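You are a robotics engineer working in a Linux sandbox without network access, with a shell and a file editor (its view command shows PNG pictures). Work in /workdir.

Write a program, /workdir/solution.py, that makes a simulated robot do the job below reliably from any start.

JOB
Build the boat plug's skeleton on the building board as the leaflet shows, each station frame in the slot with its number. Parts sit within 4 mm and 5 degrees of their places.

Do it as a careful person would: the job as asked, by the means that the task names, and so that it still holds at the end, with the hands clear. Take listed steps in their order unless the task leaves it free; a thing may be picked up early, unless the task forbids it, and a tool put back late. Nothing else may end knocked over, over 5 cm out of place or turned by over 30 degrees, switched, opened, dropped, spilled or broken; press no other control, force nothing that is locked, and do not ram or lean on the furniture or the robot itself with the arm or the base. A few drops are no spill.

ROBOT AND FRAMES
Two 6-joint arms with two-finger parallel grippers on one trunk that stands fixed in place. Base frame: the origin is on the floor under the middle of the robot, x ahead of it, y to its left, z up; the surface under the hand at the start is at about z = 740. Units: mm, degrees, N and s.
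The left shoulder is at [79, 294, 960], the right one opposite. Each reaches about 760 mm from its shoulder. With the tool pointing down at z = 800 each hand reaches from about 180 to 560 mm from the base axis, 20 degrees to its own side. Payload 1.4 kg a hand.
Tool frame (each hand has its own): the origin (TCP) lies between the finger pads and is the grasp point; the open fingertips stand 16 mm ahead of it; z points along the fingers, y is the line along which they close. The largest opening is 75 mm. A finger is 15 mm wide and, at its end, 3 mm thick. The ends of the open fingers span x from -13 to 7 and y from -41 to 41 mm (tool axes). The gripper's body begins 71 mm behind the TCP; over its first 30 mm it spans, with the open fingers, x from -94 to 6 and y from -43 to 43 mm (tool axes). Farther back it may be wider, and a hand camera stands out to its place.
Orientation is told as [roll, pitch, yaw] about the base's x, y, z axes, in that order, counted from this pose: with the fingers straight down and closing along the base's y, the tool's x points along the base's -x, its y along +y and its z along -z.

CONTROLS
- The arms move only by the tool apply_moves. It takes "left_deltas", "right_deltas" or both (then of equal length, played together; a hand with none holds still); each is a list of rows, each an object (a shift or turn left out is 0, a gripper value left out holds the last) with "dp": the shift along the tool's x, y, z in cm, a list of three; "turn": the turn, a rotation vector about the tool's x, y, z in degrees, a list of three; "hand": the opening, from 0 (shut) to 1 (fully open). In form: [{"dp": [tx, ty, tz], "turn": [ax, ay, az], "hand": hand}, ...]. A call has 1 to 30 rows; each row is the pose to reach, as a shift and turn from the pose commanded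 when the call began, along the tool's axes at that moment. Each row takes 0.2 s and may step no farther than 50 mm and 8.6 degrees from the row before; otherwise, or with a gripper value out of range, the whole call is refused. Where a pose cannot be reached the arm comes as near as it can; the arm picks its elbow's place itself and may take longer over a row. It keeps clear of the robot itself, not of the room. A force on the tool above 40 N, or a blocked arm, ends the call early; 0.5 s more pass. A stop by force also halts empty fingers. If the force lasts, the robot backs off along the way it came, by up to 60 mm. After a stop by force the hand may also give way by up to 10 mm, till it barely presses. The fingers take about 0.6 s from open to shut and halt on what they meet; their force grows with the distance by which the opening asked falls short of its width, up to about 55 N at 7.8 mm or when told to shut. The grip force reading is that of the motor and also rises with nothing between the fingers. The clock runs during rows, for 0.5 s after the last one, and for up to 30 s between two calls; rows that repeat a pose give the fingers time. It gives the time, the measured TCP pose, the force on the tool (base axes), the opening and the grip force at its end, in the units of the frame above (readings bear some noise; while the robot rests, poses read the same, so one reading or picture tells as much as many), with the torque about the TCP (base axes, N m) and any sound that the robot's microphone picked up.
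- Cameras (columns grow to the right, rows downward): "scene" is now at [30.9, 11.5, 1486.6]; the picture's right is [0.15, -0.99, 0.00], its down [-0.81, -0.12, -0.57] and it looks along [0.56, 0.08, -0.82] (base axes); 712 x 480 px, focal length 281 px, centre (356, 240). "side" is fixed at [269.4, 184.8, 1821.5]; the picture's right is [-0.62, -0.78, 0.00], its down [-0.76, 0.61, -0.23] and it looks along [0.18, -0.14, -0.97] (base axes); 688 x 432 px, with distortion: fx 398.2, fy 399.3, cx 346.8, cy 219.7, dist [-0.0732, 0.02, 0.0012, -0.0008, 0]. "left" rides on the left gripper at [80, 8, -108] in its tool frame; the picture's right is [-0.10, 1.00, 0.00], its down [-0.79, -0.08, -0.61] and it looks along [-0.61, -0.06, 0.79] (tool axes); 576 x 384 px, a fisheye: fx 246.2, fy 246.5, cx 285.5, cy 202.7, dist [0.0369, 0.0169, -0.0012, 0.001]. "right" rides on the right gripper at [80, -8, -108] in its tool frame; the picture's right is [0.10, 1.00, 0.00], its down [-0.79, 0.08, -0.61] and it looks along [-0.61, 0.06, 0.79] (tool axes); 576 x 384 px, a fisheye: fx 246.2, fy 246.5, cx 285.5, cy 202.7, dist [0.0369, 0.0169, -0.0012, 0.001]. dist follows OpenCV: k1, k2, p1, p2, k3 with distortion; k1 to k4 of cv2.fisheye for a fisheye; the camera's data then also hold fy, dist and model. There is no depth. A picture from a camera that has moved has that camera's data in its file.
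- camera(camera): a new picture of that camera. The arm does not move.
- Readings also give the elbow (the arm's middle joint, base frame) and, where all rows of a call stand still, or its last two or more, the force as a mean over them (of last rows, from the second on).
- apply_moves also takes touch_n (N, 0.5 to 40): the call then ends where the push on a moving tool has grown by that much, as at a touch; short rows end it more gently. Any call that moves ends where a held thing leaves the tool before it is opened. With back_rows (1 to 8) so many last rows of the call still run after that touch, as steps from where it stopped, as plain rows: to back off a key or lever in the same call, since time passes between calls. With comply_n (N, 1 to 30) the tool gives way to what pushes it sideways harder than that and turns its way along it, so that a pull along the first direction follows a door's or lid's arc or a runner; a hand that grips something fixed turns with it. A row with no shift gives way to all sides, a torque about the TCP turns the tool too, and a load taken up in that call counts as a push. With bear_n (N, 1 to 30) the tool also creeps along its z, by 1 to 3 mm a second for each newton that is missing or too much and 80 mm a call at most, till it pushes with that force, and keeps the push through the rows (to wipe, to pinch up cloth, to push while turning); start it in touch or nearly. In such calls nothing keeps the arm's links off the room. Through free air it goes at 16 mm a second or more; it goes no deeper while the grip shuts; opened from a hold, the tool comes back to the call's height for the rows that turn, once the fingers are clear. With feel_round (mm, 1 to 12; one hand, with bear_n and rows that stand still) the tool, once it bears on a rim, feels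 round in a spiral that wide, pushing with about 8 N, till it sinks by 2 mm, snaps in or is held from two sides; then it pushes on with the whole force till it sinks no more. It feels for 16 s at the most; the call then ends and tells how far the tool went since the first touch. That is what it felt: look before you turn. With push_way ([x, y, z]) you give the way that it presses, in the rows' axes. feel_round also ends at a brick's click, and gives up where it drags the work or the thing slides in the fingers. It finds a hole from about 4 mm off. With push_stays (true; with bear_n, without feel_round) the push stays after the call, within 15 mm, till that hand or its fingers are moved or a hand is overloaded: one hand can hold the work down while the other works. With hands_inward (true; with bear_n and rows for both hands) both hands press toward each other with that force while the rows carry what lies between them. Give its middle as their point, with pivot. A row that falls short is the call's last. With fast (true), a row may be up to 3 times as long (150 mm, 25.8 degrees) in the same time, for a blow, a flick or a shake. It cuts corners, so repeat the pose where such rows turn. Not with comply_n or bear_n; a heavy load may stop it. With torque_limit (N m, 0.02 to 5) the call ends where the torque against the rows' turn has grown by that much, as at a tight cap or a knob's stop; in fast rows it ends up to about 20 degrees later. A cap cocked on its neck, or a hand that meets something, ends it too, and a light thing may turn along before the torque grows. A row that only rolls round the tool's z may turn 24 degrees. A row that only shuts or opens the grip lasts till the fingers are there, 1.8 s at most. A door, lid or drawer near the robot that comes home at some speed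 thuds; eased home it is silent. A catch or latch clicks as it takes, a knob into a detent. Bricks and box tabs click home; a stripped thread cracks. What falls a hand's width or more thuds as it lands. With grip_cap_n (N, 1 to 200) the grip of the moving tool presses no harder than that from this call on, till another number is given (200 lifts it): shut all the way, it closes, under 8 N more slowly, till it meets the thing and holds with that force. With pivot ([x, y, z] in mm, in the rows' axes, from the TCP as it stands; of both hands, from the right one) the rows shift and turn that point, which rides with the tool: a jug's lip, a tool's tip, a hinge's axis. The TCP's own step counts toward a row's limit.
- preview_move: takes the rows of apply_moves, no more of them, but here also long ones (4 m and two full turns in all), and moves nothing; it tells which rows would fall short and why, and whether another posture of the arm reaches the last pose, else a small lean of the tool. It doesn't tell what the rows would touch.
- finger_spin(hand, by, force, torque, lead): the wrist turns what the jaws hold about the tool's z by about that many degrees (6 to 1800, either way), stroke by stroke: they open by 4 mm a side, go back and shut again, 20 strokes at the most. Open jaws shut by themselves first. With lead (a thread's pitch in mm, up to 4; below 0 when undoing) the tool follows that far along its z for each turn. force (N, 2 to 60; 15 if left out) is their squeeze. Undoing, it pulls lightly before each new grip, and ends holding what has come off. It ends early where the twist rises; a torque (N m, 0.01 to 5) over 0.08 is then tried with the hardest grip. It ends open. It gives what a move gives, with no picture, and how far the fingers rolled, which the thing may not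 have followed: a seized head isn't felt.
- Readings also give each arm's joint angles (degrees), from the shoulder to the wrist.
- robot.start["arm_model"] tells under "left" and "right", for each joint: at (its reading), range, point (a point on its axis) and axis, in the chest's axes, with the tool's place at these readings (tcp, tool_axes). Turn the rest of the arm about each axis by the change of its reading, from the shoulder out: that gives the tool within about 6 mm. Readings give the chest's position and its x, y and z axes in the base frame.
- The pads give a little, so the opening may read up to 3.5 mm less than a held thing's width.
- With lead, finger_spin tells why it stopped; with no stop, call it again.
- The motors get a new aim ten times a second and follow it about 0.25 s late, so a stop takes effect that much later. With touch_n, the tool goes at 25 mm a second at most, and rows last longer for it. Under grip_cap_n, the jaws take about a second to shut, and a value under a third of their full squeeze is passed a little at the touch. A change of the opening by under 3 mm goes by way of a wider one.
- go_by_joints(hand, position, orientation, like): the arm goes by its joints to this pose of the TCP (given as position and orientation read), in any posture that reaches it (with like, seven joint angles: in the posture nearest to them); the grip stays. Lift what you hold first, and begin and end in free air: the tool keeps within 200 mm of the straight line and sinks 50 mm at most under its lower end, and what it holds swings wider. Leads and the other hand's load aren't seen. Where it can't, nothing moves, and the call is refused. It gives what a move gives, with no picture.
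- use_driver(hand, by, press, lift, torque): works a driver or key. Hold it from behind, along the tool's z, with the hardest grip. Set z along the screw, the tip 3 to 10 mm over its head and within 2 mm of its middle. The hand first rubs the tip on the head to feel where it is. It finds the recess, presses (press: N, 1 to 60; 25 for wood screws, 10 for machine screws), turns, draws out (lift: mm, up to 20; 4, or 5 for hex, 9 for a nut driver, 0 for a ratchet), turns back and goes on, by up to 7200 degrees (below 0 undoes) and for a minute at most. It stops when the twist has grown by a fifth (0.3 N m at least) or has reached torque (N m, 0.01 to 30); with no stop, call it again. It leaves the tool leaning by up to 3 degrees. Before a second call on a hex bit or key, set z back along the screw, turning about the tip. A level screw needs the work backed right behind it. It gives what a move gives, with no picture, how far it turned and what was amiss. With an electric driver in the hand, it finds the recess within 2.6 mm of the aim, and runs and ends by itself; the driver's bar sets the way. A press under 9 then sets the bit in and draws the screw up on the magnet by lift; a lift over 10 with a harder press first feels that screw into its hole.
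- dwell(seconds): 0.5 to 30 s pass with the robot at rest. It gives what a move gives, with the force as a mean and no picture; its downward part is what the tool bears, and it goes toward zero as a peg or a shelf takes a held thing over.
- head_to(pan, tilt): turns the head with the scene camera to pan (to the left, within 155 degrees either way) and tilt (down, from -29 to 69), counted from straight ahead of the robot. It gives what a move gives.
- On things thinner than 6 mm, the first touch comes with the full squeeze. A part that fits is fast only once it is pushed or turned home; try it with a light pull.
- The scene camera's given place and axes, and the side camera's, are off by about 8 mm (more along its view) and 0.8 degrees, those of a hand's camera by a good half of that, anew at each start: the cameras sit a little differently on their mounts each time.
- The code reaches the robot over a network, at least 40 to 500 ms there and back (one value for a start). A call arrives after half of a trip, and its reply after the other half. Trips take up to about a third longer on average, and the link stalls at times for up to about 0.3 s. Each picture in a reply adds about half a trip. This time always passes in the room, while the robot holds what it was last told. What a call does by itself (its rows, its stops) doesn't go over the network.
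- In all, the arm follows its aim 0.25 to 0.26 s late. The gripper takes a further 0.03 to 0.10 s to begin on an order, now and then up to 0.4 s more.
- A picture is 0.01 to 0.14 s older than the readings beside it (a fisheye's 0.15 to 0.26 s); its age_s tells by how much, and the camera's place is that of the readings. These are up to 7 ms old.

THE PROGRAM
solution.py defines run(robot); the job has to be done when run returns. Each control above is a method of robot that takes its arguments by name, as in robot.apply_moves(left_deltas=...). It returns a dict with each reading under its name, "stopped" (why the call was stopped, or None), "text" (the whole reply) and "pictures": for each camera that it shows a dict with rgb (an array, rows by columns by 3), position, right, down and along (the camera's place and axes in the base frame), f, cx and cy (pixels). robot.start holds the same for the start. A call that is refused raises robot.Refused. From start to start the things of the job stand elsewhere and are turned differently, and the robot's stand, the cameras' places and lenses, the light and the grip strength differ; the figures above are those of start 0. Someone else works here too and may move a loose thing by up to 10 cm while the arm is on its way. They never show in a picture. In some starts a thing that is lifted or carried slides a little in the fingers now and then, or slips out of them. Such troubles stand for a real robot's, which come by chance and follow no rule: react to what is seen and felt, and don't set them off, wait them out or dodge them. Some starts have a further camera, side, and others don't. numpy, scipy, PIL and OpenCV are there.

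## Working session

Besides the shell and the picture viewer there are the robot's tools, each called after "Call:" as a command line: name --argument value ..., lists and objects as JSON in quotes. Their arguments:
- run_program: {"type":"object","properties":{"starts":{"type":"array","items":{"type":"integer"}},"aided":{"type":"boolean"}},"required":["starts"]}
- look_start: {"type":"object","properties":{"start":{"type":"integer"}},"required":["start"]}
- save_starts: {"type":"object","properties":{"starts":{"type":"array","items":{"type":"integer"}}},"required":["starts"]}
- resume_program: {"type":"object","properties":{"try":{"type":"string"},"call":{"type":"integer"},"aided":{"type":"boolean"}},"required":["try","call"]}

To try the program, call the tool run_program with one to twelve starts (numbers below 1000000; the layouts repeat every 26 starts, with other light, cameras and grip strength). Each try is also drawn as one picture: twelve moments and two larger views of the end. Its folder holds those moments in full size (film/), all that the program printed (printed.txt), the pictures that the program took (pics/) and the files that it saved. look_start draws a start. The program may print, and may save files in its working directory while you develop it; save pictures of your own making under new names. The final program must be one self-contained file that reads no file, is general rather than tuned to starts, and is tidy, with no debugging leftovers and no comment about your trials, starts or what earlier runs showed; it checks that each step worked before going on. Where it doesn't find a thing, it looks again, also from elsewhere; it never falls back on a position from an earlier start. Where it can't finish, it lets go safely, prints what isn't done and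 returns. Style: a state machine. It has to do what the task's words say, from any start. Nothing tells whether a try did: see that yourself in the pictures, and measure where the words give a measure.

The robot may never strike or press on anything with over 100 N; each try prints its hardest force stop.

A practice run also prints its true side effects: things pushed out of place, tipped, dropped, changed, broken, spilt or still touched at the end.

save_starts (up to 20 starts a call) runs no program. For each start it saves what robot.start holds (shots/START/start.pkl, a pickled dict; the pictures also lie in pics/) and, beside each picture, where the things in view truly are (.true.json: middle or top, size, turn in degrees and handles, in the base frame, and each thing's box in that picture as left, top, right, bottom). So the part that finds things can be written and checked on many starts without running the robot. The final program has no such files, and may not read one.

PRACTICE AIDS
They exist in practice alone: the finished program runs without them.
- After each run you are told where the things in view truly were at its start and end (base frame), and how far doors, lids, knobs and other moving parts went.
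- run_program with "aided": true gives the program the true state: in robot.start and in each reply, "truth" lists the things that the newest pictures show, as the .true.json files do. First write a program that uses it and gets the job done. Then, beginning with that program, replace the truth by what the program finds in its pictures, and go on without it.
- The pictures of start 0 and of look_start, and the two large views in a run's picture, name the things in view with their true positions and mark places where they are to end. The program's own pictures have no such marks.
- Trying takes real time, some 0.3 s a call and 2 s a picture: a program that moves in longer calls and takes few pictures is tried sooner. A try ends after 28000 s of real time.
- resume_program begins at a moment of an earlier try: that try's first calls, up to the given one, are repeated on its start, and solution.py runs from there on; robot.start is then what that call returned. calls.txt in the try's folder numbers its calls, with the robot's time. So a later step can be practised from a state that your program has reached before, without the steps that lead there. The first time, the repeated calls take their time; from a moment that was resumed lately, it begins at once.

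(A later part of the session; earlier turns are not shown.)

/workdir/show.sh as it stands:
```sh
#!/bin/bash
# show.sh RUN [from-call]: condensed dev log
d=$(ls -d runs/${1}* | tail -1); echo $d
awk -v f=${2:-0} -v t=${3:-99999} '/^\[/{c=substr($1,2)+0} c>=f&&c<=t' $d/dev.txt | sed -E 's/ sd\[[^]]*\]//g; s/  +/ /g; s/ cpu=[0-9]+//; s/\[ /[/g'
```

View /workdir/v/a.png

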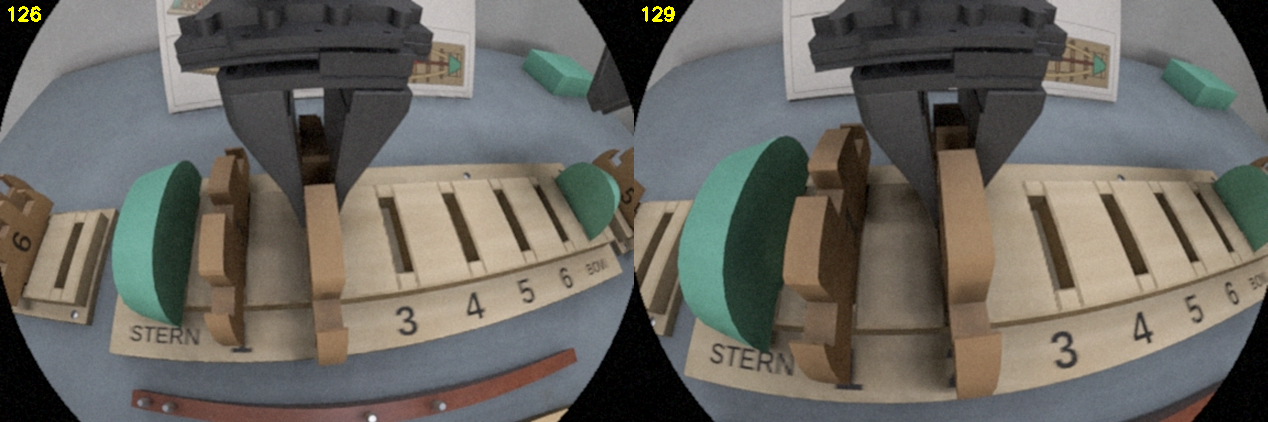

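```bash
cd /workdir
./show.sh 019_start0 160 176 | cut -c1-170; ./show.sh 019_start3 33 58 | cut -c1-190;  ./show.sh 019_start13 329 343 | cut -c1-170
```

```text
runs/019_start0
[164] t=336 carry frame 3 real=389
 STOPPED stopped in row 1 (right hand): the held thing left the tool; the commanded pose is now the measured one
Setback: the right arm stopped short (stopped in row 1 (right hand): the held thing left the tool; the commanded pose is now the measured one).
[166] t=340 recover frame 3 real=393
[168] t=343 survey frame 3 real=395
 p172 find missing ['frame 3'] [0.98, 0.24, 0.98, 0.24, 0.98, 0.93, 0.95, 0.7, 0.97, 0.66, 0.46, 0.32, 0.22, 0.38]
 p174 find missing ['frame 3'] [0.33, 0.34, 0.3, 0.27]
 p176 find missing ['frame 3'] [0.46, 0.44, 0.47, 0.45]
 p178 find missing ['frame 3'] [0.21, 0.12, 0.24, 0.11]
runs/019_start3
[34] t=64 search real=74
[34] t=64 choose real=74
 plan bow block right 10.7 final [208 -340 787][-14 0 -79] [429 -198 805][0 0 -1]
[34] t=64 approach bow block real=74
 p38 board 0.95/45 [-2.58 1.74 -0.64 0.07 0.17 0.09]
 p38 confirm bow block 0.92/96 [-2.33 -2.43 0.89 -0.58 0.08 0.08] | 0.22/106 [-13.26 1.23 0.1 -0.07 0.31 -6.73]
[38] t=72 grasp bow block real=81
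 settle right dq [0.04 0.07 -0.15 0.11 -0.01 0.33] d [0.74 0.04 0.14] F [0.9, 0.2, -1.0]
 STOPPED stopped in row 9 (right hand): the held thing left the tool; the commanded pose is now the measured one
Setback: the right arm stopped short (stopped in row 9 (right hand): the held thing left the tool; the commanded pose is now the measured one).
[42] t=82 recover bow block real=88
[44] t=84 survey bow block real=90
 p47 find missing [] [0.91, 0.35, 0.96, 0.48, 0.97, 0.15, 0.99, 0.27, 0.93, 0.83, 0.82, 0.84, 0.74, 0.84, 0.69, 0.8, 0.64, 0.79, 0.6, 0.79, 0.55, 0.73, 0.52, 0.73, 0.49, 0.66, 0.47, 0.62, 0.
[47] t=88 calibrate bow block real=95
[47] t=88 read_racks bow block real=95
[47] t=88 search bow block real=95
[47] t=88 choose bow block real=95
 plan bow block right 19.5 final [202 -344 787][0 10 -38] [430 -198 804][0 10 -1]
[47] t=88 approach bow block real=96
 p49 board 0.95/324 [-2.46 1.36 -1.28 -0.15 0.08 0.3 ]
 p49 confirm bow block 0.84/112 [-1.54 -0.01 0.06 -0.05 -0.12 -0.39] | 0.11/100 [-0.18 1.82 0.02 -0.02 -0. 4.47]
[49] t=92 grasp bow block real=100
 settle right dq [0.13 0.02 0.09 -0.07 0.09 -0.04] d [-0.42 0.27 -0.31] F [-0.5, 0.1, -0.6]
Setback: the fingers missed the bow block.
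[52] t=100 recover bow block real=106
[54] t=103 survey bow block real=108
 p57 find missing [] [0.87, 0.38, 0.97, 0.47, 0.97, 0.15, 0.99, 0.26, 0.93, 0.83, 0.83, 0.85, 0.73, 0.84, 0.68, 0.8, 0.64, 0.79, 0.59, 0.79, 0.56, 0.73, 0.52, 0.73, 0.49, 0.66, 0.47, 0.62, 0
[57] t=106 calibrate bow block real=114
[57] t=106 read_racks bow block real=114
[57] t=106 search bow block real=114
[57] t=106 choose bow block real=114
 plan bow block right 19.3 final [199 -343 787][0 10 -18] [430 -198 804][0 10 -1]
[57] t=106 approach bow block real=115
 p59 board 0.94/278 [-0.66 0.29 -0.23 -0.03 0.01 0.09]
 p59 confirm bow block 0.89/111 [-2.37 0.23 0.33 -0.03 -0. 0.16] | 0.16/77 [-0.12 0.95 0.01 -0. 0. 5.79]
runs/019_start13
[330] t=689 grasp keel batten real=818
 settle right dq [0.06 -0.2 0.22 -0.05 0.15 0.06] d [-0.7 -0.36 0.38] F [-0.3, 0.7, 0.1]
 STOPPED stopped in row 9 (right hand): the held thing left the tool; the commanded pose is now the measured one
Setback: the right arm stopped short (stopped in row 9 (right hand): the held thing left the tool; the commanded pose is now the measured one).
[334] t=701 recover keel batten real=827
[336] t=704 survey keel batten real=829
 p340 find missing [] [0.95, 0.84, 0.84, 0.85, 0.74, 0.85, 0.69, 0.82, 0.63, 0.81, 0.59, 0.79, 0.55, 0.75, 0.51, 0.71, 0.49, 0.65, 0.46, 0.61, 0.37, 0.57, 0.34, 0.54, 0.3
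[340] t=710 calibrate keel batten real=835
[340] t=710 read_racks keel batten real=835
[340] t=710 search keel batten real=835
[340] t=710 choose keel batten real=835
 plan keel batten left 10.3 final [384 -23 766][0 -10 -91] [502 44 836][0 -10 -90]
[340] t=710 approach keel batten real=836
 p343 board 0.71/831 [0.38 -1.09 0.91 -0.33 -0.02 0.33]
 p343 confirm keel batten 0.68/163 [-0.44 0.38 0.04 -0.03 0.03 -0.29] | 0.70/162 [-0.42 8.34 0.05 -0.08 0.05 -0.27]
[343] t=719 grasp keel batten real=846
 settle left dq [-0.68 0.75 -0.28 -0.03 0.28 -0.11] d [3.85 4.62 -4.31] F [-0.6, 0.1, -0.3]
 p348 load 0.58/216 [0.07 -0.1 0.01 0.01 0.05 0.14]
 TRUTH keel bat est-true [0.7 0.9 0.7] tilt 0 0.4 yaw -0.3 w 11.4
```

```bash
cd /workdir; ./show.sh 019_start7 355 364 | cut -c1-170; ./show.sh 019_start7 445 454 | cut -c1-170; for s in 13 15; do ./show.sh 019_start$s 380 | grep -E "seated|FINAL" | cut -c1-150; done
```

```text
runs/019_start7
[355] t=791 align rudder real=902
 p356 board 0.75/462 [-2.23 -0.91 -0.52 -0.1 0.21 -0.19]
 p356 load 0.65/57 [0.09 0.11 0.06 -0.01 0.03 0.04]
 TRUTH rudder est-true [1.3 0.2 -0.9] tilt 1 0.7 yaw -0.7 w 11.2
 p357 board 0.72/766 [1.04 3.35 2.71 0.46 -0.27 0.08]
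 p357 side 0.88/28 [0.09 0.09 0.84 0.44 -0.01 0.04] TRUTH rudder est-true [1.3 0.1 -0. ] tilt 1 1.1 yaw -0.7
 p357 seated keel batten 0.61/164 [0.47 -0.06 -0.15 0.06 -0.1 -0.03]
 >>>> at [-1.28 2.52 27.57 1.05 -0.13 -0.64] F [-0.9, 0.0, 1.0]
 settle left dq [-0. 0.23 -0.17 0.22 0.08 -0.03] d [-0.33 0.3 -1.09] F [-0.2, -0.8, -0.6]
[358] t=796 insert rudder real=912
 p360 board 0.67/485 [0.04 0.03 -1.09 0.16 -0.19 -0.01]
 p360 load 0.75/64 [-0.14 0.04 0.07 0. -0.17 0.14]
 TRUTH rudder est-true [1.3 0. -0.1] tilt 1 0.6 yaw -0.0 w 11.2
 p361 board 0.74/784 [0.17 0.16 0.6 0.04 -0.07 -0.02]
 p361 side 0.61/41 [-0.13 -0.02 -0.75 0.46 0.08 0.1 ] TRUTH rudder est-true [1.2 -0.2 -0.8] tilt 1 0.5 yaw 0.1
 p361 seated keel batten 0.53/149 [-0.09 -0.76 0.43 -0.29 -0.03 0.05]
 >>>> at [-1.23 -0.48 0.1 0.31 0.33 0.05] F [-1.7, 1.5, 3.6]
[361] t=800 release rudder real=926
[363] t=805 inspect rudder real=929
 p364 board 0.73/767 [0.22 0.15 0.47 0.05 -0.07 -0.03]
 p364 seated rudder 0.82/37 [-0.07 -0.3 -3. 0.34 0.54 1.58]
Setback: the rudder sits badly.
[364] t=805 recover rudder real=933
runs/019_start7
[445] t=983 align fin real=1190
 p446 board 0.72/506 [0.01 1.33 0.51 0.13 -0.05 0.07]
 p446 load 0.69/91 [-0.21 0.18 0. -0.05 0.02 0.01]
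 TRUTH keel fin est-true [1.8 -1.3 0.2] tilt 1 0.5 yaw -0.2 w 11.2
 p447 board 0.70/1040 [0.28 0.25 0.17 -0.02 -0.04 0.07]
 p447 side 0.92/32 [0.7 -0.29 0.01 0.19 -0.16 0.24] TRUTH keel fin est-true [2.4 -1.7 0.2] tilt 1 0.5 yaw 0.0
 p447 seated keel batten 0.60/120 [0.01 0.06 -0.05 0.02 0.38 0.03]
 >>>> at [-6.03 -4.08 15.42 0.35 -1.43 0.12] F [1.3, 0.7, 0.2]
 settle right dq [0. -0.06 0.27 -0.44 -0.12 0.01] d [0.35 0.52 -0.37] F [-1.6, -0.8, 0.2]
[448] t=988 insert fin real=1198
 p450 board 0.70/515 [-1.21 0.49 -1.49 -0.28 0.23 0.06]
 p450 load 0.51/115 [-0.38 0.09 -0.01 -0.03 -0.21 -0.06]
 TRUTH keel fin est-true [1.7 -1.6 -0.2] tilt 3 2.2 yaw -0.0 w 11.2
 p451 board 0.69/1034 [0.04 -0.16 0.09 -0.04 -0.01 0. ]
 p451 side 0.82/40 [0.22 -0.67 -1.61 -0.89 -0.06 0.11] TRUTH keel fin est-true [1.9 -1.8 -1.8] tilt 3 1.8 yaw 0.1
 p451 seated keel batten 0.59/52 [0.03 0.3 0.24 0.04 0.14 -0. ]
 >>>> at [-1.95 0.52 0.3 0.31 -0.09 0.19] F [-0.8, -0.3, 6.1]
[451] t=995 release fin real=1213
[453] t=1000 inspect fin real=1216
 p454 board 0.70/1035 [0.07 -0.01 0.14 -0.02 -0.02 0.01]
 p454 seated fin 0.87/40 [-0.87 0.04 0.17 -0.09 -0.37 -0.28]
Setback: the fin sits badly.
[454] t=1000 recover fin real=1218
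 p387 seated keel batten 0.81/66 [0.17 -0.49 -0.36 0.05 0.15 -0.06]
 p391 seated keel batten 0.80/69 [0.03 -0.24 -0.08 -0.09 0.29 -0.04]
 p394 seated keel batten 0.65/70 [-0.31 -0.65 0.48 -0.21 0.18 0. ]
 p397 seated rudder 0.89/37 [-0.06 -1.07 0.11 0.43 -0.12 -0.09]
 >>>> FINAL rudder [0.7 -3.06 -0.06 0.17 -0.19 -0.2 ]
 p419 seated keel batten 0.59/145 [0.08 -0.13 -0.25 0.27 0.8 -0.02]
 p423 seated keel batten 0.58/145 [0.44 -0.16 -0.06 -0.1 0.54 0.04]
 p426 seated keel batten 0.43/149 [0.25 0.17 -0.01 0.04 -0.54 -0.01]
 p429 seated fin 0.95/58 [1.17 0.9 -0.4 0.64 0.85 0.36]
 >>>> FINAL fin [2.81 -1.41 -0.26 0.56 2.12 0.26]
 p395 seated keel batten 0.81/229 [0.7 0.66 0.16 -0.11 0.1 0.05]
 >>>> FINAL keel batten [0.7 0.66 0.16 -0.11 0.1 0.05]
 p415 seated keel batten 0.64/153 [0.07 0.25 -0.44 0.02 -0.19 0.01]
 p419 seated keel batten 0.66/137 [-0.2 -2.31 0.17 -0.01 0.44 0.01]
 p422 seated keel batten 0.39/138 [0.26 -0.58 1.58 -0.27 0.39 0.02]
 p425 seated rudder 0.86/36 [0.4 -1.53 0.09 0.74 0.13 0.11]
 >>>> FINAL rudder [0.89 -2.9 -0.26 0.64 0.49 0.18]
 p445 seated keel batten 0.72/174 [0.52 -0.22 0.1 0.04 -0.18 -0.13]
 p449 seated keel batten 0.62/178 [-0.4 -0.57 0.14 0.01 0.07 -0.01]
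 p452 seated fin 0.94/58 [-0.06 -0.45 -0.03 0.21 -0.09 -0.13]
 >>>> FINAL fin [0.75 -2.62 0.11 0.17 0.17 -0.2 ]
```

```bash
cd /workdir && wc -l src/* && cat src/j_build.py
```

```text
   75 src/a_geom.py
   86 src/b_mesh.py
   85 src/c_parts.py
  287 src/d_see.py
  176 src/e_arm.py
  125 src/f_find.py
  278 src/g_plan.py
  230 src/h_move.py
  281 src/i_bench.py
  337 src/j_build.py
 1960 total
# ---------------------------------------------------------------------------
# The job, as a state machine: each state does one thing and gives back the next state
# ---------------------------------------------------------------------------

# Views of the left hand, as (offset from a thing, orientation); the right hand's are mirrored.
BOARD_VIEWS = (((-50, 110, 200), (0, -12, 0)), ((-40, 10, 150), (-12, -22, -45)),
               ((-20, 190, 150), (-22, -5, 35)), ((-90, 130, 140), (12, -30, -10)))
RACK_VIEWS = (((-70, -50, 170), (0, -15, 0)), ((-90, 40, 170), (0, -20, 0)), ((-60, -110, 150), (0, -15, 30)))
TABLE_VIEWS = (((-30, 150, 220), (0, -25, 0)), ((-30, 400, 220), (0, -25, 15)),
               ((-200, 430, 210), (0, 5, 15)), ((-190, 130, 210), (0, 5, -25)))
HEAD_AIMS = ((0, 58), (25, 54), (-25, 54), (0, 47))
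MOST_SETBACKS, MOST_ATTEMPTS = 20, 4


class Builder:
    """`arm` is the arm at work; `watcher` is the other one, parked or looking on."""

    def __init__(self, robot):
        self.link, self.bench = Link(robot), Bench()
        self.arms = {hand: Arm(self.link, hand) for hand in SIDES}
        self.arm, self.watcher = self.arms.values()
        self.plan, self.setbacks, self.attempts, self.searched = None, 0, 0, False

    def run(self, state):
        while state:
            try:
                state = state()
            except Setback as trouble:
                print(f"Setback: {trouble}.")
                self.setbacks += 1
                state = self.recover if self.setbacks <= MOST_SETBACKS + 3 else self.finish

    # Helpers of the states

    @property
    def step(self):
        return next((step for step in self.bench.steps if not step.filled), None)

    def use(self, hand):
        """Makes this arm the working one, with the other out of its way."""
        if self.arm.hand != hand:
            self.watcher.park(self.bench.obstacles())
            self.arm, self.watcher = self.watcher, self.arm
        self.watcher.park(self.bench.obstacles())
        return self.arm

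    def view(self):
        return HandView(self.bench, self.arm, self.watcher)

    def view_from(self, thing, offset, angles, opening=FULL_OPENING):
        arm = self.arm
        T = tool_pose(thing[:3, 3] + np.multiply(offset, (1, arm.side, 1)), np.multiply(angles, (arm.side, 1, arm.side)))
        arm.travel(arm.within_reach(T), self.bench.obstacles(), opening)
        return self.view()

    def side_view(self):
        """The watcher's view of the work, placed by the board; or None."""
        view = None if self.watcher.parked else HandView(self.bench, self.watcher, self.arm)
        return view if view and view.sight_board() else None

    def planner(self, part):
        calibrations = {hand: arm.calibration for hand, arm in self.arms.items()}
        return Planner(calibrations, part, self.bench.goal(self.step), self.bench.obstacles(part), self.bench.area)

    def check_hold(self):
        if self.arm.width < self.plan.grip.width - 5:
            raise Setback(f"the {self.plan.part.name} has slipped out of the fingers")

    def look_at_seat(self, pressed=False):
        """Measures the load and its place; gives both their poses."""
        self.check_hold()
        arm, view, step = self.arm, self.view(), self.step
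        if not view.sight_board(pressed):
            raise Setback("the board is not to be seen")
        seen, side_view = view.sight_load(), self.side_view()
        T = side_view and side_view.sight_neighbours_load(view.camera @ arm.held)
        if T is not None:
            arm.held = inv(view.camera) @ T
        elif not seen:
            raise Setback(f"the {arm.load.name} is not to be seen in the fingers")
        if step.base:
            (side_view or view).sight_seated(step.base)
        return view.camera @ arm.held, self.bench.goal(step)

    # Getting to know the table

    def begin(self):
        for arm in self.arms.values():
            arm.rise(max(0, TABLE + 220 - arm.tool[2, 3]))
        return self.survey

    def survey(self):
        """Looks over the table with the head's camera, the arms aside."""
        bench = self.bench
        for arm in (self.watcher, self.arm):
            arm.park(bench.obstacles())
        if self.step is None or self.setbacks > MOST_SETBACKS:
            return self.finish
        missing, racks_found = bench.loose(), False
        for pan, tilt in HEAD_AIMS:
            if np.abs(np.subtract(self.link.readings["head pan, tilt"], (pan, tilt))).max() > 2:
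                self.link.call("head_to", pan=pan, tilt=tilt)
            view = HeadView(bench, self.link)
            if view.placed:
                if bench.leaflet is None:
                    view.find_leaflet()
                racks_found, missing = view.find_racks(), view.find(missing)
                if racks_found and bench.area is None:
                    view.find_area()
                if racks_found and not missing:
                    break
        if not racks_found:
            raise Setback("the board or a rack is not to be seen")
        return self.calibrate

    def calibrate(self):
        """Each arm looks at the board from several postures, to learn where its hand truly is."""
        for arm in self.arms.values():
            if arm.calibrated:
                continue
            self.use(arm.hand)
            sightings = 0
            for n, (offset, angles) in enumerate(BOARD_VIEWS):
                view = self.view_from(self.bench.board, offset, angles, 30 if n else FULL_OPENING)
                if n < 2:
                    view.sight_fingers()
                sightings += view.sight_board()
            if sightings < 3:
                raise Setback(f"the {arm.hand} camera does not make out the board")
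            arm.calibrated = True
        return self.read_racks

    def read_racks(self):
        for rack in sorted(self.bench.unread_racks, key=lambda T: T[1, 3]):
            self.use("left" if rack[1, 3] > self.bench.board[1, 3] else "right")
            for offset, angles in RACK_VIEWS:
                view = self.view_from(rack, offset, angles)
                view.sight_board()
                if view.read_rack(rack):
                    break
            else:
                raise Setback("the frames in a rack cannot be told apart")
        return self.choose if self.searched else self.search

    def search(self):
        """Looks with the hands' cameras for the parts that the head's camera does not show."""
        for hand, (offset, angles) in itertools.product((self.arm.hand, self.watcher.hand), TABLE_VIEWS):
            missing = [part for part in self.bench.loose() if part.pose is None]
            if missing:
                self.use(hand)
                view = self.view_from(self.bench.board, offset, angles)
                view.sight_board()
                view.find(missing)
        self.searched = True
        return self.choose

    # Moving a part

    def choose(self):
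        """Plans the next move of the first step that is not done."""
        parts = [part for part in self.step.choice if not part.seated and part.pose is not None]
        if not parts:
            raise Setback(f"the {self.step.choice[0].name} is not to be seen")
        plan = min(filter(None, (self.planner(part).plan() for part in parts)), key=lambda p: p.cost, default=None)
        if plan is None:
            raise Setback(f"no grip reaches the {parts[0].name}")
        self.plan = plan
        return self.approach

    def approach(self):
        """Brings the open hand over the part and looks at it from there."""
        plan, part, arm = self.plan, self.plan.part, self.use(self.plan.hand)
        expected = part.pose
        entry = expected @ plan.grip.entry
        hover = shifted(entry, UP * hover_height(part, expected, entry))
        arm.travel(arm.calibration.joints(hover)[0], self.bench.obstacles(), plan.grip.opening)
        view = self.view()
        view.sight_board()
        fit = view.confirm(part)
        if fit is None:
            part.pose, part.slotted = None, False
            raise Setback(f"the {part.name} is not where it was")
        place = view.learn_from(fit)
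        part.pose = levelled(place, expected[2, 3]) if part.slotted else put_down(part.shape, place)
        moved = between(entry, part.pose @ plan.grip.entry)
        if np.linalg.norm(moved[:3]) > 10 or np.linalg.norm(moved[3:]) > (2 if part.slender else 8):
            self.attempts += 1
            if self.attempts > MOST_ATTEMPTS:
                raise Setback(f"the {part.name} seems to lie elsewhere at each look")
            return self.choose
        return self.grasp

    def grasp(self):
        """Takes the part, lifts it clear and sees how it sits in the fingers."""
        part, grip, arm = self.plan.part, self.plan.grip, self.arm
        entry = part.pose @ grip.entry
        rise = hover_height(part, part.pose, entry)
        arm.glide(shifted(entry, UP * (arm.tool[2, 3] - entry[2, 3])))
        arm.settle(arm.line(entry), size=1.4)
        arm.set_opening(0)
        if not grip.width - 5 < arm.width < grip.width + 3:
            raise Setback(f"the fingers missed the {part.name}")
        hold = nudged(grip.hold, between(entry, arm.tool) * (1, 0, 1, 0, 1, 0))
        arm.load, arm.held = part, inv(hold @ arm.calibration.mount())
        arm.glide(shifted(arm.tool, UP * rise), stride=7)
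        self.check_hold()
        part.pose, part.slotted = None, False
        self.view().sight_load()
        return self.carry

    def carry(self):
        plan, arm = self.plan, self.arm
        posture, margin = arm.calibration.joints(shifted(plan.target, UP * (plan.part.depth + 12)) @ arm.hold)
        if margin < 0:
            raise Setback(f"the {plan.part.name} cannot be carried there as it is held")
        arm.travel(posture, self.bench.obstacles())
        self.check_hold()
        self.attempts = 0
        return self.watch if plan.final else self.set_down

    def watch(self):
        """Brings the other hand's camera to where it sees a flat load from the side."""
        bench, part = self.bench, self.plan.part
        if part.flat:
            posture = self.watcher.outlook(self.arm, shifted(self.plan.target, UP * part.depth), bench.things())
            if posture is not None:
                things = bench.things() + self.arm.shapes() + [(part.shape, self.arm.load_pose)]
                self.watcher.travel(posture, Obstacles(things), FULL_OPENING)
        return self.align

    def align(self):
        """Brings the load just over its seat."""
        arm, part = self.arm, self.plan.part
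        _, goal = self.look_at_seat()
        arm.settle(arm.line(shifted(goal, UP * (part.depth + 3)) @ arm.hold))
        self.attempts += 1
        return self.insert

    def insert(self):
        """Bears the load down into its seat; where it sticks or sits off centre, circles about the right spot."""
        arm, part = self.arm, self.plan.part
        arm.press(4, *((28, 1.5 + self.attempts / 2) if self.attempts > 1 else (11 + part.depth // 4, 0)))
        for nudges in range(4):
            T, goal = self.look_at_seat(pressed=True)
            heights = (carry(inv(goal) @ T, part.foot) - part.foot)[:, 2]
            off = np.linalg.norm((T - goal)[:2, 3])
            if heights.mean() < 2 and heights.max() < 3 and off < 1.3 + 0.4 * nudges + 1.2 * (not part.slender):
                return self.release
            if nudges == 3 or (nudges and heights.mean() > part.depth - 5):
                break
            turn = pose((*goal[:2, 3], 0), (0, 0, yaw_of(goal @ inv(T))))
            arm.press(4 + nudges, 22, 3 if heights.mean() > 3 else 1.5, turn @ pose((*-T[:2, 3], 0)))
        if self.attempts == MOST_ATTEMPTS:
            raise Setback(f"the {part.name} does not go in")
        arm.settle(arm.line(shifted(arm.tool, UP * (part.depth + 14 - heights.min())), 6))
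        return self.align

    def set_down(self):
        """Stands the load on the table, to take it anew from there."""
        arm = self.arm
        self.view().sight_load()
        arm.settle(arm.line(shifted(self.plan.target, UP * 3) @ arm.hold), size=1.4)
        arm.press(2, 6)
        return self.release

    def release(self):
        """Lets go and rises."""
        arm, part, final = self.arm, self.plan.part, self.plan.final
        tool = arm.tool
        part.pose = self.bench.goal(self.step) if final else put_down(part.shape, arm.load_pose)
        part.slotted, arm.load, self.attempts = final, None, 0
        arm.set_opening(min(self.plan.grip.width + 12, FULL_OPENING))
        arm.glide(shifted(tool, UP * hover_height(part, part.pose, tool)), stride=8)
        if final:
            return self.inspect
        return self.survey if self.setbacks > MOST_SETBACKS else self.choose

    def inspect(self):
        """Measures the placed part from beside it."""
        arm, part, tool, view = self.arm, self.plan.part, self.arm.tool, self.side_view()
        aside = tool[:3, 1] * np.sign(tool[:3, 1] @ ((60, 300 * arm.side, 0) - tool[:3, 3]))
        shifts = [70 * aside + 25 * UP, 40 * aside + 40 * tool[:3, 0] + 60 * UP]
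        while not (view and view.sight_seated(part)):
            if not shifts:
                raise Setback(f"the {part.name} is not to be seen in its place")
            self.use(arm.hand).travel(arm.within_reach(shifted(tool, shifts.pop(0))), self.bench.obstacles())
            view = self.view()
            view.sight_board()
        off = between(self.bench.board @ self.bench.place(self.step), part.pose)
        if np.linalg.norm(off[:3]) > 3.2 or np.linalg.norm(off[3:]) > 4:
            raise Setback(f"the {part.name} sits badly")
        part.seated, part.slotted, self.step.filled = True, False, part
        return self.survey

    # Setbacks, and the end

    def recover(self):
        """Gets the hands clear, the working one with its load if it still has one."""
        arm, self.searched, self.attempts = self.arm, False, 0
        if self.plan:
            self.plan.part.distrust(self.plan.grip)
        if arm.load and arm.width < self.plan.grip.width - 5:
            arm.load = None
        if not self.watcher.parked:
            self.watcher.rise(30)
            self.watcher.park(self.bench.obstacles())
        if not arm.parked:
            if arm.load is None:
                arm.set_opening(min(arm.width + 14, FULL_OPENING))
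            arm.rise(50)
        return self.put_back if arm.load else self.survey

    def put_back(self):
        """Finds free table for a load that did not get to its place."""
        arm, part = self.arm, self.arm.load
        part.pose, part.slotted = None, False
        plan = self.planner(part).put_back(arm.hand, dataclasses.replace(self.plan.grip, hold=arm.hold))
        if plan is None and not self.plan.final:
            raise Setback(f"there is no room to put the {part.name} down")
        self.plan = plan or self.plan
        return self.carry

    def finish(self):
        """Tells how the job stands. A load that the arm could not be rid of is lowered and let go."""
        if self.arm.load:
            with contextlib.suppress(Setback):
                for _ in range(3):
                    self.arm.press(2, CALL_ROWS)
                self.arm.set_opening(min(self.arm.width + 12, FULL_OPENING))
                self.arm.rise(80)
        left = [step.choice[0].name for step in self.bench.steps if not step.filled]
        print(f"Not in place: {', '.join(left)}." if left else "The skeleton is built.")


def run(robot):
    builder = Builder(robot)
    builder.run(builder.begin)
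```

```bash
cd /workdir && cat src/h_move.py
```

```text
# ---------------------------------------------------------------------------
# Moving an arm
# ---------------------------------------------------------------------------

SLACK = np.array([0.12, 0.25, -0.4, 0.6, 0.6, 0.6])
CALL_ROWS = 30


class Link:
    """The robot with its latest readings."""

    def __init__(self, robot):
        self.robot, self.readings = robot, robot.start

    def call(self, control, **arguments):
        try:
            reply = getattr(self.robot, control)(**arguments)
        except self.robot.Refused as reason:
            raise Setback(f"{control} was refused: {reason}") from None
        if "left_position" in reply:
            self.readings = reply
        return reply

    def picture(self, camera):
        return Picture(self.call("camera", camera=camera)["pictures"][camera])


def swings(size, count=6):
    """Shrinking swings to and fro; they leave the joints in the middle of their friction."""
    return np.outer(np.repeat(np.linspace(size, 0.7, count) * (-1) ** np.arange(count), 2), SLACK)


class Arm:
    """One arm. `aim` is the posture last asked for; `held` is the pose of `load` in the hand's camera."""

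    def __init__(self, link, hand):
        self.link, self.hand, self.side = link, hand, SIDES[hand]
        start = link.readings
        told = Picture(start["pictures"][hand]).told
        self.calibration = Calibration(self.side, inv(read_pose(start, hand)) @ told)
        self.aim, self.parked, self.calibrated = self.posture, False, False
        self.load = self.held = None

    @property
    def posture(self):
        return joints_for(self.side, read_pose(self.link.readings, self.hand))

    @property
    def width(self):
        return float(self.link.readings[self.hand + "_width"])

    @property
    def tool(self):
        return self.calibration.tool(self.posture)

    @property
    def hold(self):
        """The tool's pose on its load."""
        return inv(self.calibration.mount() @ self.held)

    @property
    def load_pose(self):
        return self.tool @ inv(self.hold)

    def slack(self, shift, turn):
        """The spread of the load's pose if it may have slid and turned so much between the pads."""
        return spread_at(spread_of(shift, 0.5, shift, 0.5, turn, 0.5), inv(self.hold @ pose(PAD)))

    def shapes(self):
        return [(shape, self.tool) for shape in gripper_shapes(round(self.width))]

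    def send(self, postures, opening=None, **options):
        """Runs one call's rows; tells why the call was stopped, if it was."""
        steps = [between(forward(self.side, self.aim), T) for T in forward(self.side, np.array(postures))]
        rows = [{"dp": (step[:3] / 10).tolist(), "turn": step[3:].tolist()} for step in steps]
        if opening is not None:
            rows[0]["hand"] = float(opening / FULL_OPENING)
        stopped = self.link.call("apply_moves", **{self.hand + "_deltas": rows}, **options)["stopped"]
        self.aim, self.parked = self.posture if stopped else postures[-1], False
        return stopped

    def play(self, postures, opening=None):
        """Runs through some postures, a row each."""
        while len(postures):
            turns = np.abs(np.diff([self.aim, *postures[:CALL_ROWS]], axis=0)).sum(1).cumsum()
            count = max(1, np.sum(turns < 170))
            stopped = self.send(postures[:count], opening)
            postures = postures[count:]
            lag = between(forward(self.side, self.aim), forward(self.side, self.posture))
            if stopped or np.linalg.norm(lag * (1, 1, 1, 4, 4, 4)) > 45:
                self.aim = self.posture
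                raise Setback(f"the {self.hand} arm stopped short ({stopped or 'out of reach'})")

    def take_reading_for_aim(self, share):
        """Where the tool has come to rest, it tells of the position that was asked for."""
        T = forward(self.side, self.aim)
        self.aim = joints_for(self.side, shifted(T, share * (forward(self.side, self.posture) - T)[:3, 3]))

    def between_postures(self, a, b, stride=42.0):
        """Postures that lead from a to b, the tool going no more than so many mm in a row."""
        tools = forward(self.side, np.linspace(a, b, 21))
        steps = np.array([between(A, B) for A, B in zip(tools, tools[1:])])
        length = max(np.linalg.norm(steps[:, :3], axis=1).max(), 5.6 * np.linalg.norm(steps[:, 3:], axis=1).max())
        return list(np.linspace(a, b, 2 + int(20 * length / stride))[1:])

    def line(self, T, stride=10.0):
        """Postures that take the tool straight to the true pose T."""
        here = self.calibration.tool(self.aim)
        step = between(here, T)
        count = 1 + int(max(np.linalg.norm(step[:3]), 5.6 * np.linalg.norm(step[3:])) / stride)
        postures, margins = self.calibration.joints(np.array([nudged(here, step * k / count) for k in range(1, count + 1)]))
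        if margins.min() < -1:
            raise Setback(f"the {self.hand} arm cannot go straight there")
        return list(postures)

    def glide(self, T, opening=None, stride=10.0):
        postures = self.line(T, stride)
        self.play(postures + postures[-1:], opening)

    def settle(self, postures, opening=None, size=1.8):
        """Runs through the postures and comes to rest exactly at the last."""
        q = postures[-1]
        self.play(postures + list(q + swings(size)) + [q], opening)
        self.take_reading_for_aim(0.5)

    def press(self, force, rows, radius=0.0, correction=SAME):
        """Bears straight down for some rows, after a level correction, circling out to the radius and in again."""
        count, here = np.arange(rows), self.calibration.tool(self.aim)
        radii = radius * np.interp(count / rows, (0, 0.15, 0.45, 0.95), (0, 0.7, 1, 0))
        shifts = radii[:, None] * np.c_[np.cos(1.1 * count), np.sin(1.1 * count), np.zeros(rows)]
        postures = self.calibration.joints(shifted(correction @ here, shifts))[0]
        self.send(list(postures), bear_n=force, push_way=(-self.tool[2, :3]).tolist())
        self.take_reading_for_aim(1)

    def rise(self, height, opening=None):
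        goal = self.within_reach(shifted(self.calibration.tool(self.aim), UP * height))
        self.play(self.between_postures(self.aim, goal, 12), opening)

    def set_opening(self, opening):
        self.play([self.aim], opening)

    def within_reach(self, T):
        """A posture for the pose T, drawn in toward the shoulder as far as needed."""
        inward = unit(np.array([60 - T[0, 3], 300 * self.side - T[1, 3], 0]))
        postures = self.calibration.joints(np.array([shifted(T, inward * pull) for pull in range(0, 250, 8)]))[0]
        q = postures[np.argmax(postures[:, 2] > JOINT_LOW[2] + 7)]
        return np.clip(q, JOINT_LOW + 3, JOINT_HIGH - 3)

    def cloud(self, opening):
        """Points on the gripper and its load, in the tool's frame."""
        points = gripper_cloud(round(opening))
        if self.load is None:
            return points
        return np.r_[points, carry(inv(self.hold), self.load.shape.cloud(5))]

    def route(self, goal, obstacles, opening):
        """Postures that lead to the posture `goal`, over whatever stands between."""
        cloud = self.cloud(max(self.width, opening or 0))
        ends = [self.calibration.tool(q) for q in (self.aim, goal)]
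        best = None
        for height in (0, 100, 140, 180, 220, 260, 300):
            stops = [self.aim]
            for q, T in zip((self.aim, goal), ends):
                rise = TABLE + height - T[2, 3]
                stops += [self.within_reach(shifted(T, UP * rise * share)) for share in (0.5, 1)] if rise > 5 else [q, q]
            stops = [*stops[:3], stops[4], stops[3], goal]
            fine = np.array([q for a, b in zip(stops, stops[1:]) for q in self.between_postures(a, b, 12)])
            tools = self.calibration.tool(fine)
            room = np.minimum(obstacles.room(carry(tools, cloud)), 1 + body_room(carry(forward(self.side, fine), cloud)))
            way = np.cumsum(np.r_[0, np.linalg.norm(np.diff(tools[:, :3, 3], axis=0), axis=1)])
            wanted = np.searchsorted(GAPS, 0.45 * np.minimum(way, way[-1] - way))
            cost = np.sum(np.maximum(wanted - room, 0) ** 2) + 5 * np.sum(room == 0) + way[-1] / 400
            if best is None or cost < best[0]:
                best = cost, stops
        stops = [q for q, last in zip(best[1], [None] + best[1]) if last is None or np.abs(q - last).max() > 1e-6]
        postures = []
        for n, (a, b) in enumerate(zip(stops, stops[1:])):
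            postures += self.between_postures(a, b)
        return self.eased([self.aim] + postures)

    def eased(self, postures):
        """The same way, with short rows at its start and its end."""
        marks = np.arange(len(postures), dtype=float)
        ramp = np.array([0.2, 0.55]) * min(1.0, marks[-1] / 2)
        inner = np.linspace(ramp[1], marks[-1] - ramp[1], max(2, len(postures) - 1))
        times = np.r_[ramp[0], inner, marks[-1] - ramp[0], marks[-1]]
        return list(np.array([np.interp(times, marks, column) for column in np.array(postures).T]).T)

    def travel(self, goal, obstacles, opening=None):
        self.play(self.route(goal, obstacles, opening) + [goal] * 3, opening)

    def outlook(self, worker, T, things):
        """A posture from which the camera sees the broad side of the other arm's load at T; or None."""
        shape, tool = worker.load.shape, T @ worker.hold
        points = carry(T, shape.vertices[::1 + len(shape.vertices) // 30])
        draws = np.random.default_rng(0).uniform((-330, -150, 80, -20, -35, -100), (30, 330, 230, 20, 15, 50), (20000, 6))
        draws *= (1, self.side, 1, self.side, 1, self.side)
        tools = tool_pose(draws[:, :3] + (*points.mean(0)[:2], TABLE), draws[:, 3:])
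        postures, margins = self.calibration.joints(tools)
        cameras = tools @ self.calibration.mount()
        rays = points - cameras[:, None, :3, 3]
        worth = np.abs(rays @ tool[:3, 1]) / (np.sum(rays ** 2, -1) + 150 ** 2)
        rays = unit(rays @ cameras[:, :3, :3])
        worth *= (np.abs(rays[..., 0]) < 0.8) & (np.abs(rays[..., 1]) < 0.55) & (rays[..., 2] > 0.55)
        working = np.array([worker.calibration.joints(shifted(tool, UP * rise))[0] for rise in (0, 50)])
        usable = (margins > 10) & (arms_gap(self.side, postures[:, None], working).min(1) > 35)
        obstacles, cloud = Obstacles(things + [(shape, T)]), gripper_cloud(FULL_OPENING)
        hands = [(s, tool) for s in gripper_shapes(round(worker.width))]
        choices = []
        for n in np.argsort(-worth.mean(1) * usable)[:300]:
            way = np.linspace(self.aim, postures[n], 12)
            if (usable[n] and obstacles.room(carry(tools[n], cloud)) == len(GAPS)
                    and body_room(carry(forward(self.side, postures[n]), cloud)) == len(GAPS)
                    and arms_gap(self.side, way[:, None], working).min() > 25):
                scene = [(s, inv(cameras[n]) @ B) for s, B in things + hands + [(s, tools[n]) for s in gripper_shapes(FULL_OPENING)]]
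                free = cast(rays[n], scene, UP)[0] > np.linalg.norm(points - cameras[n, :3, 3], axis=1) - 3
                choices.append(((worth[n] * free).mean(), n))
                if len(choices) == 60:
                    break
        return postures[max(choices)[1]] if choices else None

    def park(self, obstacles):
        """Takes the arm aside, out of the head camera's view of the table."""
        if not self.parked:
            position, angles = [200, 500 * self.side, 990], [0, 0, 50 * self.side]
            self.play(self.route(joints_for(self.side, tool_pose(position, angles)), obstacles, None))
            self.link.call("go_by_joints", hand=self.hand, position=position, orientation=angles)
            self.parked = True
```

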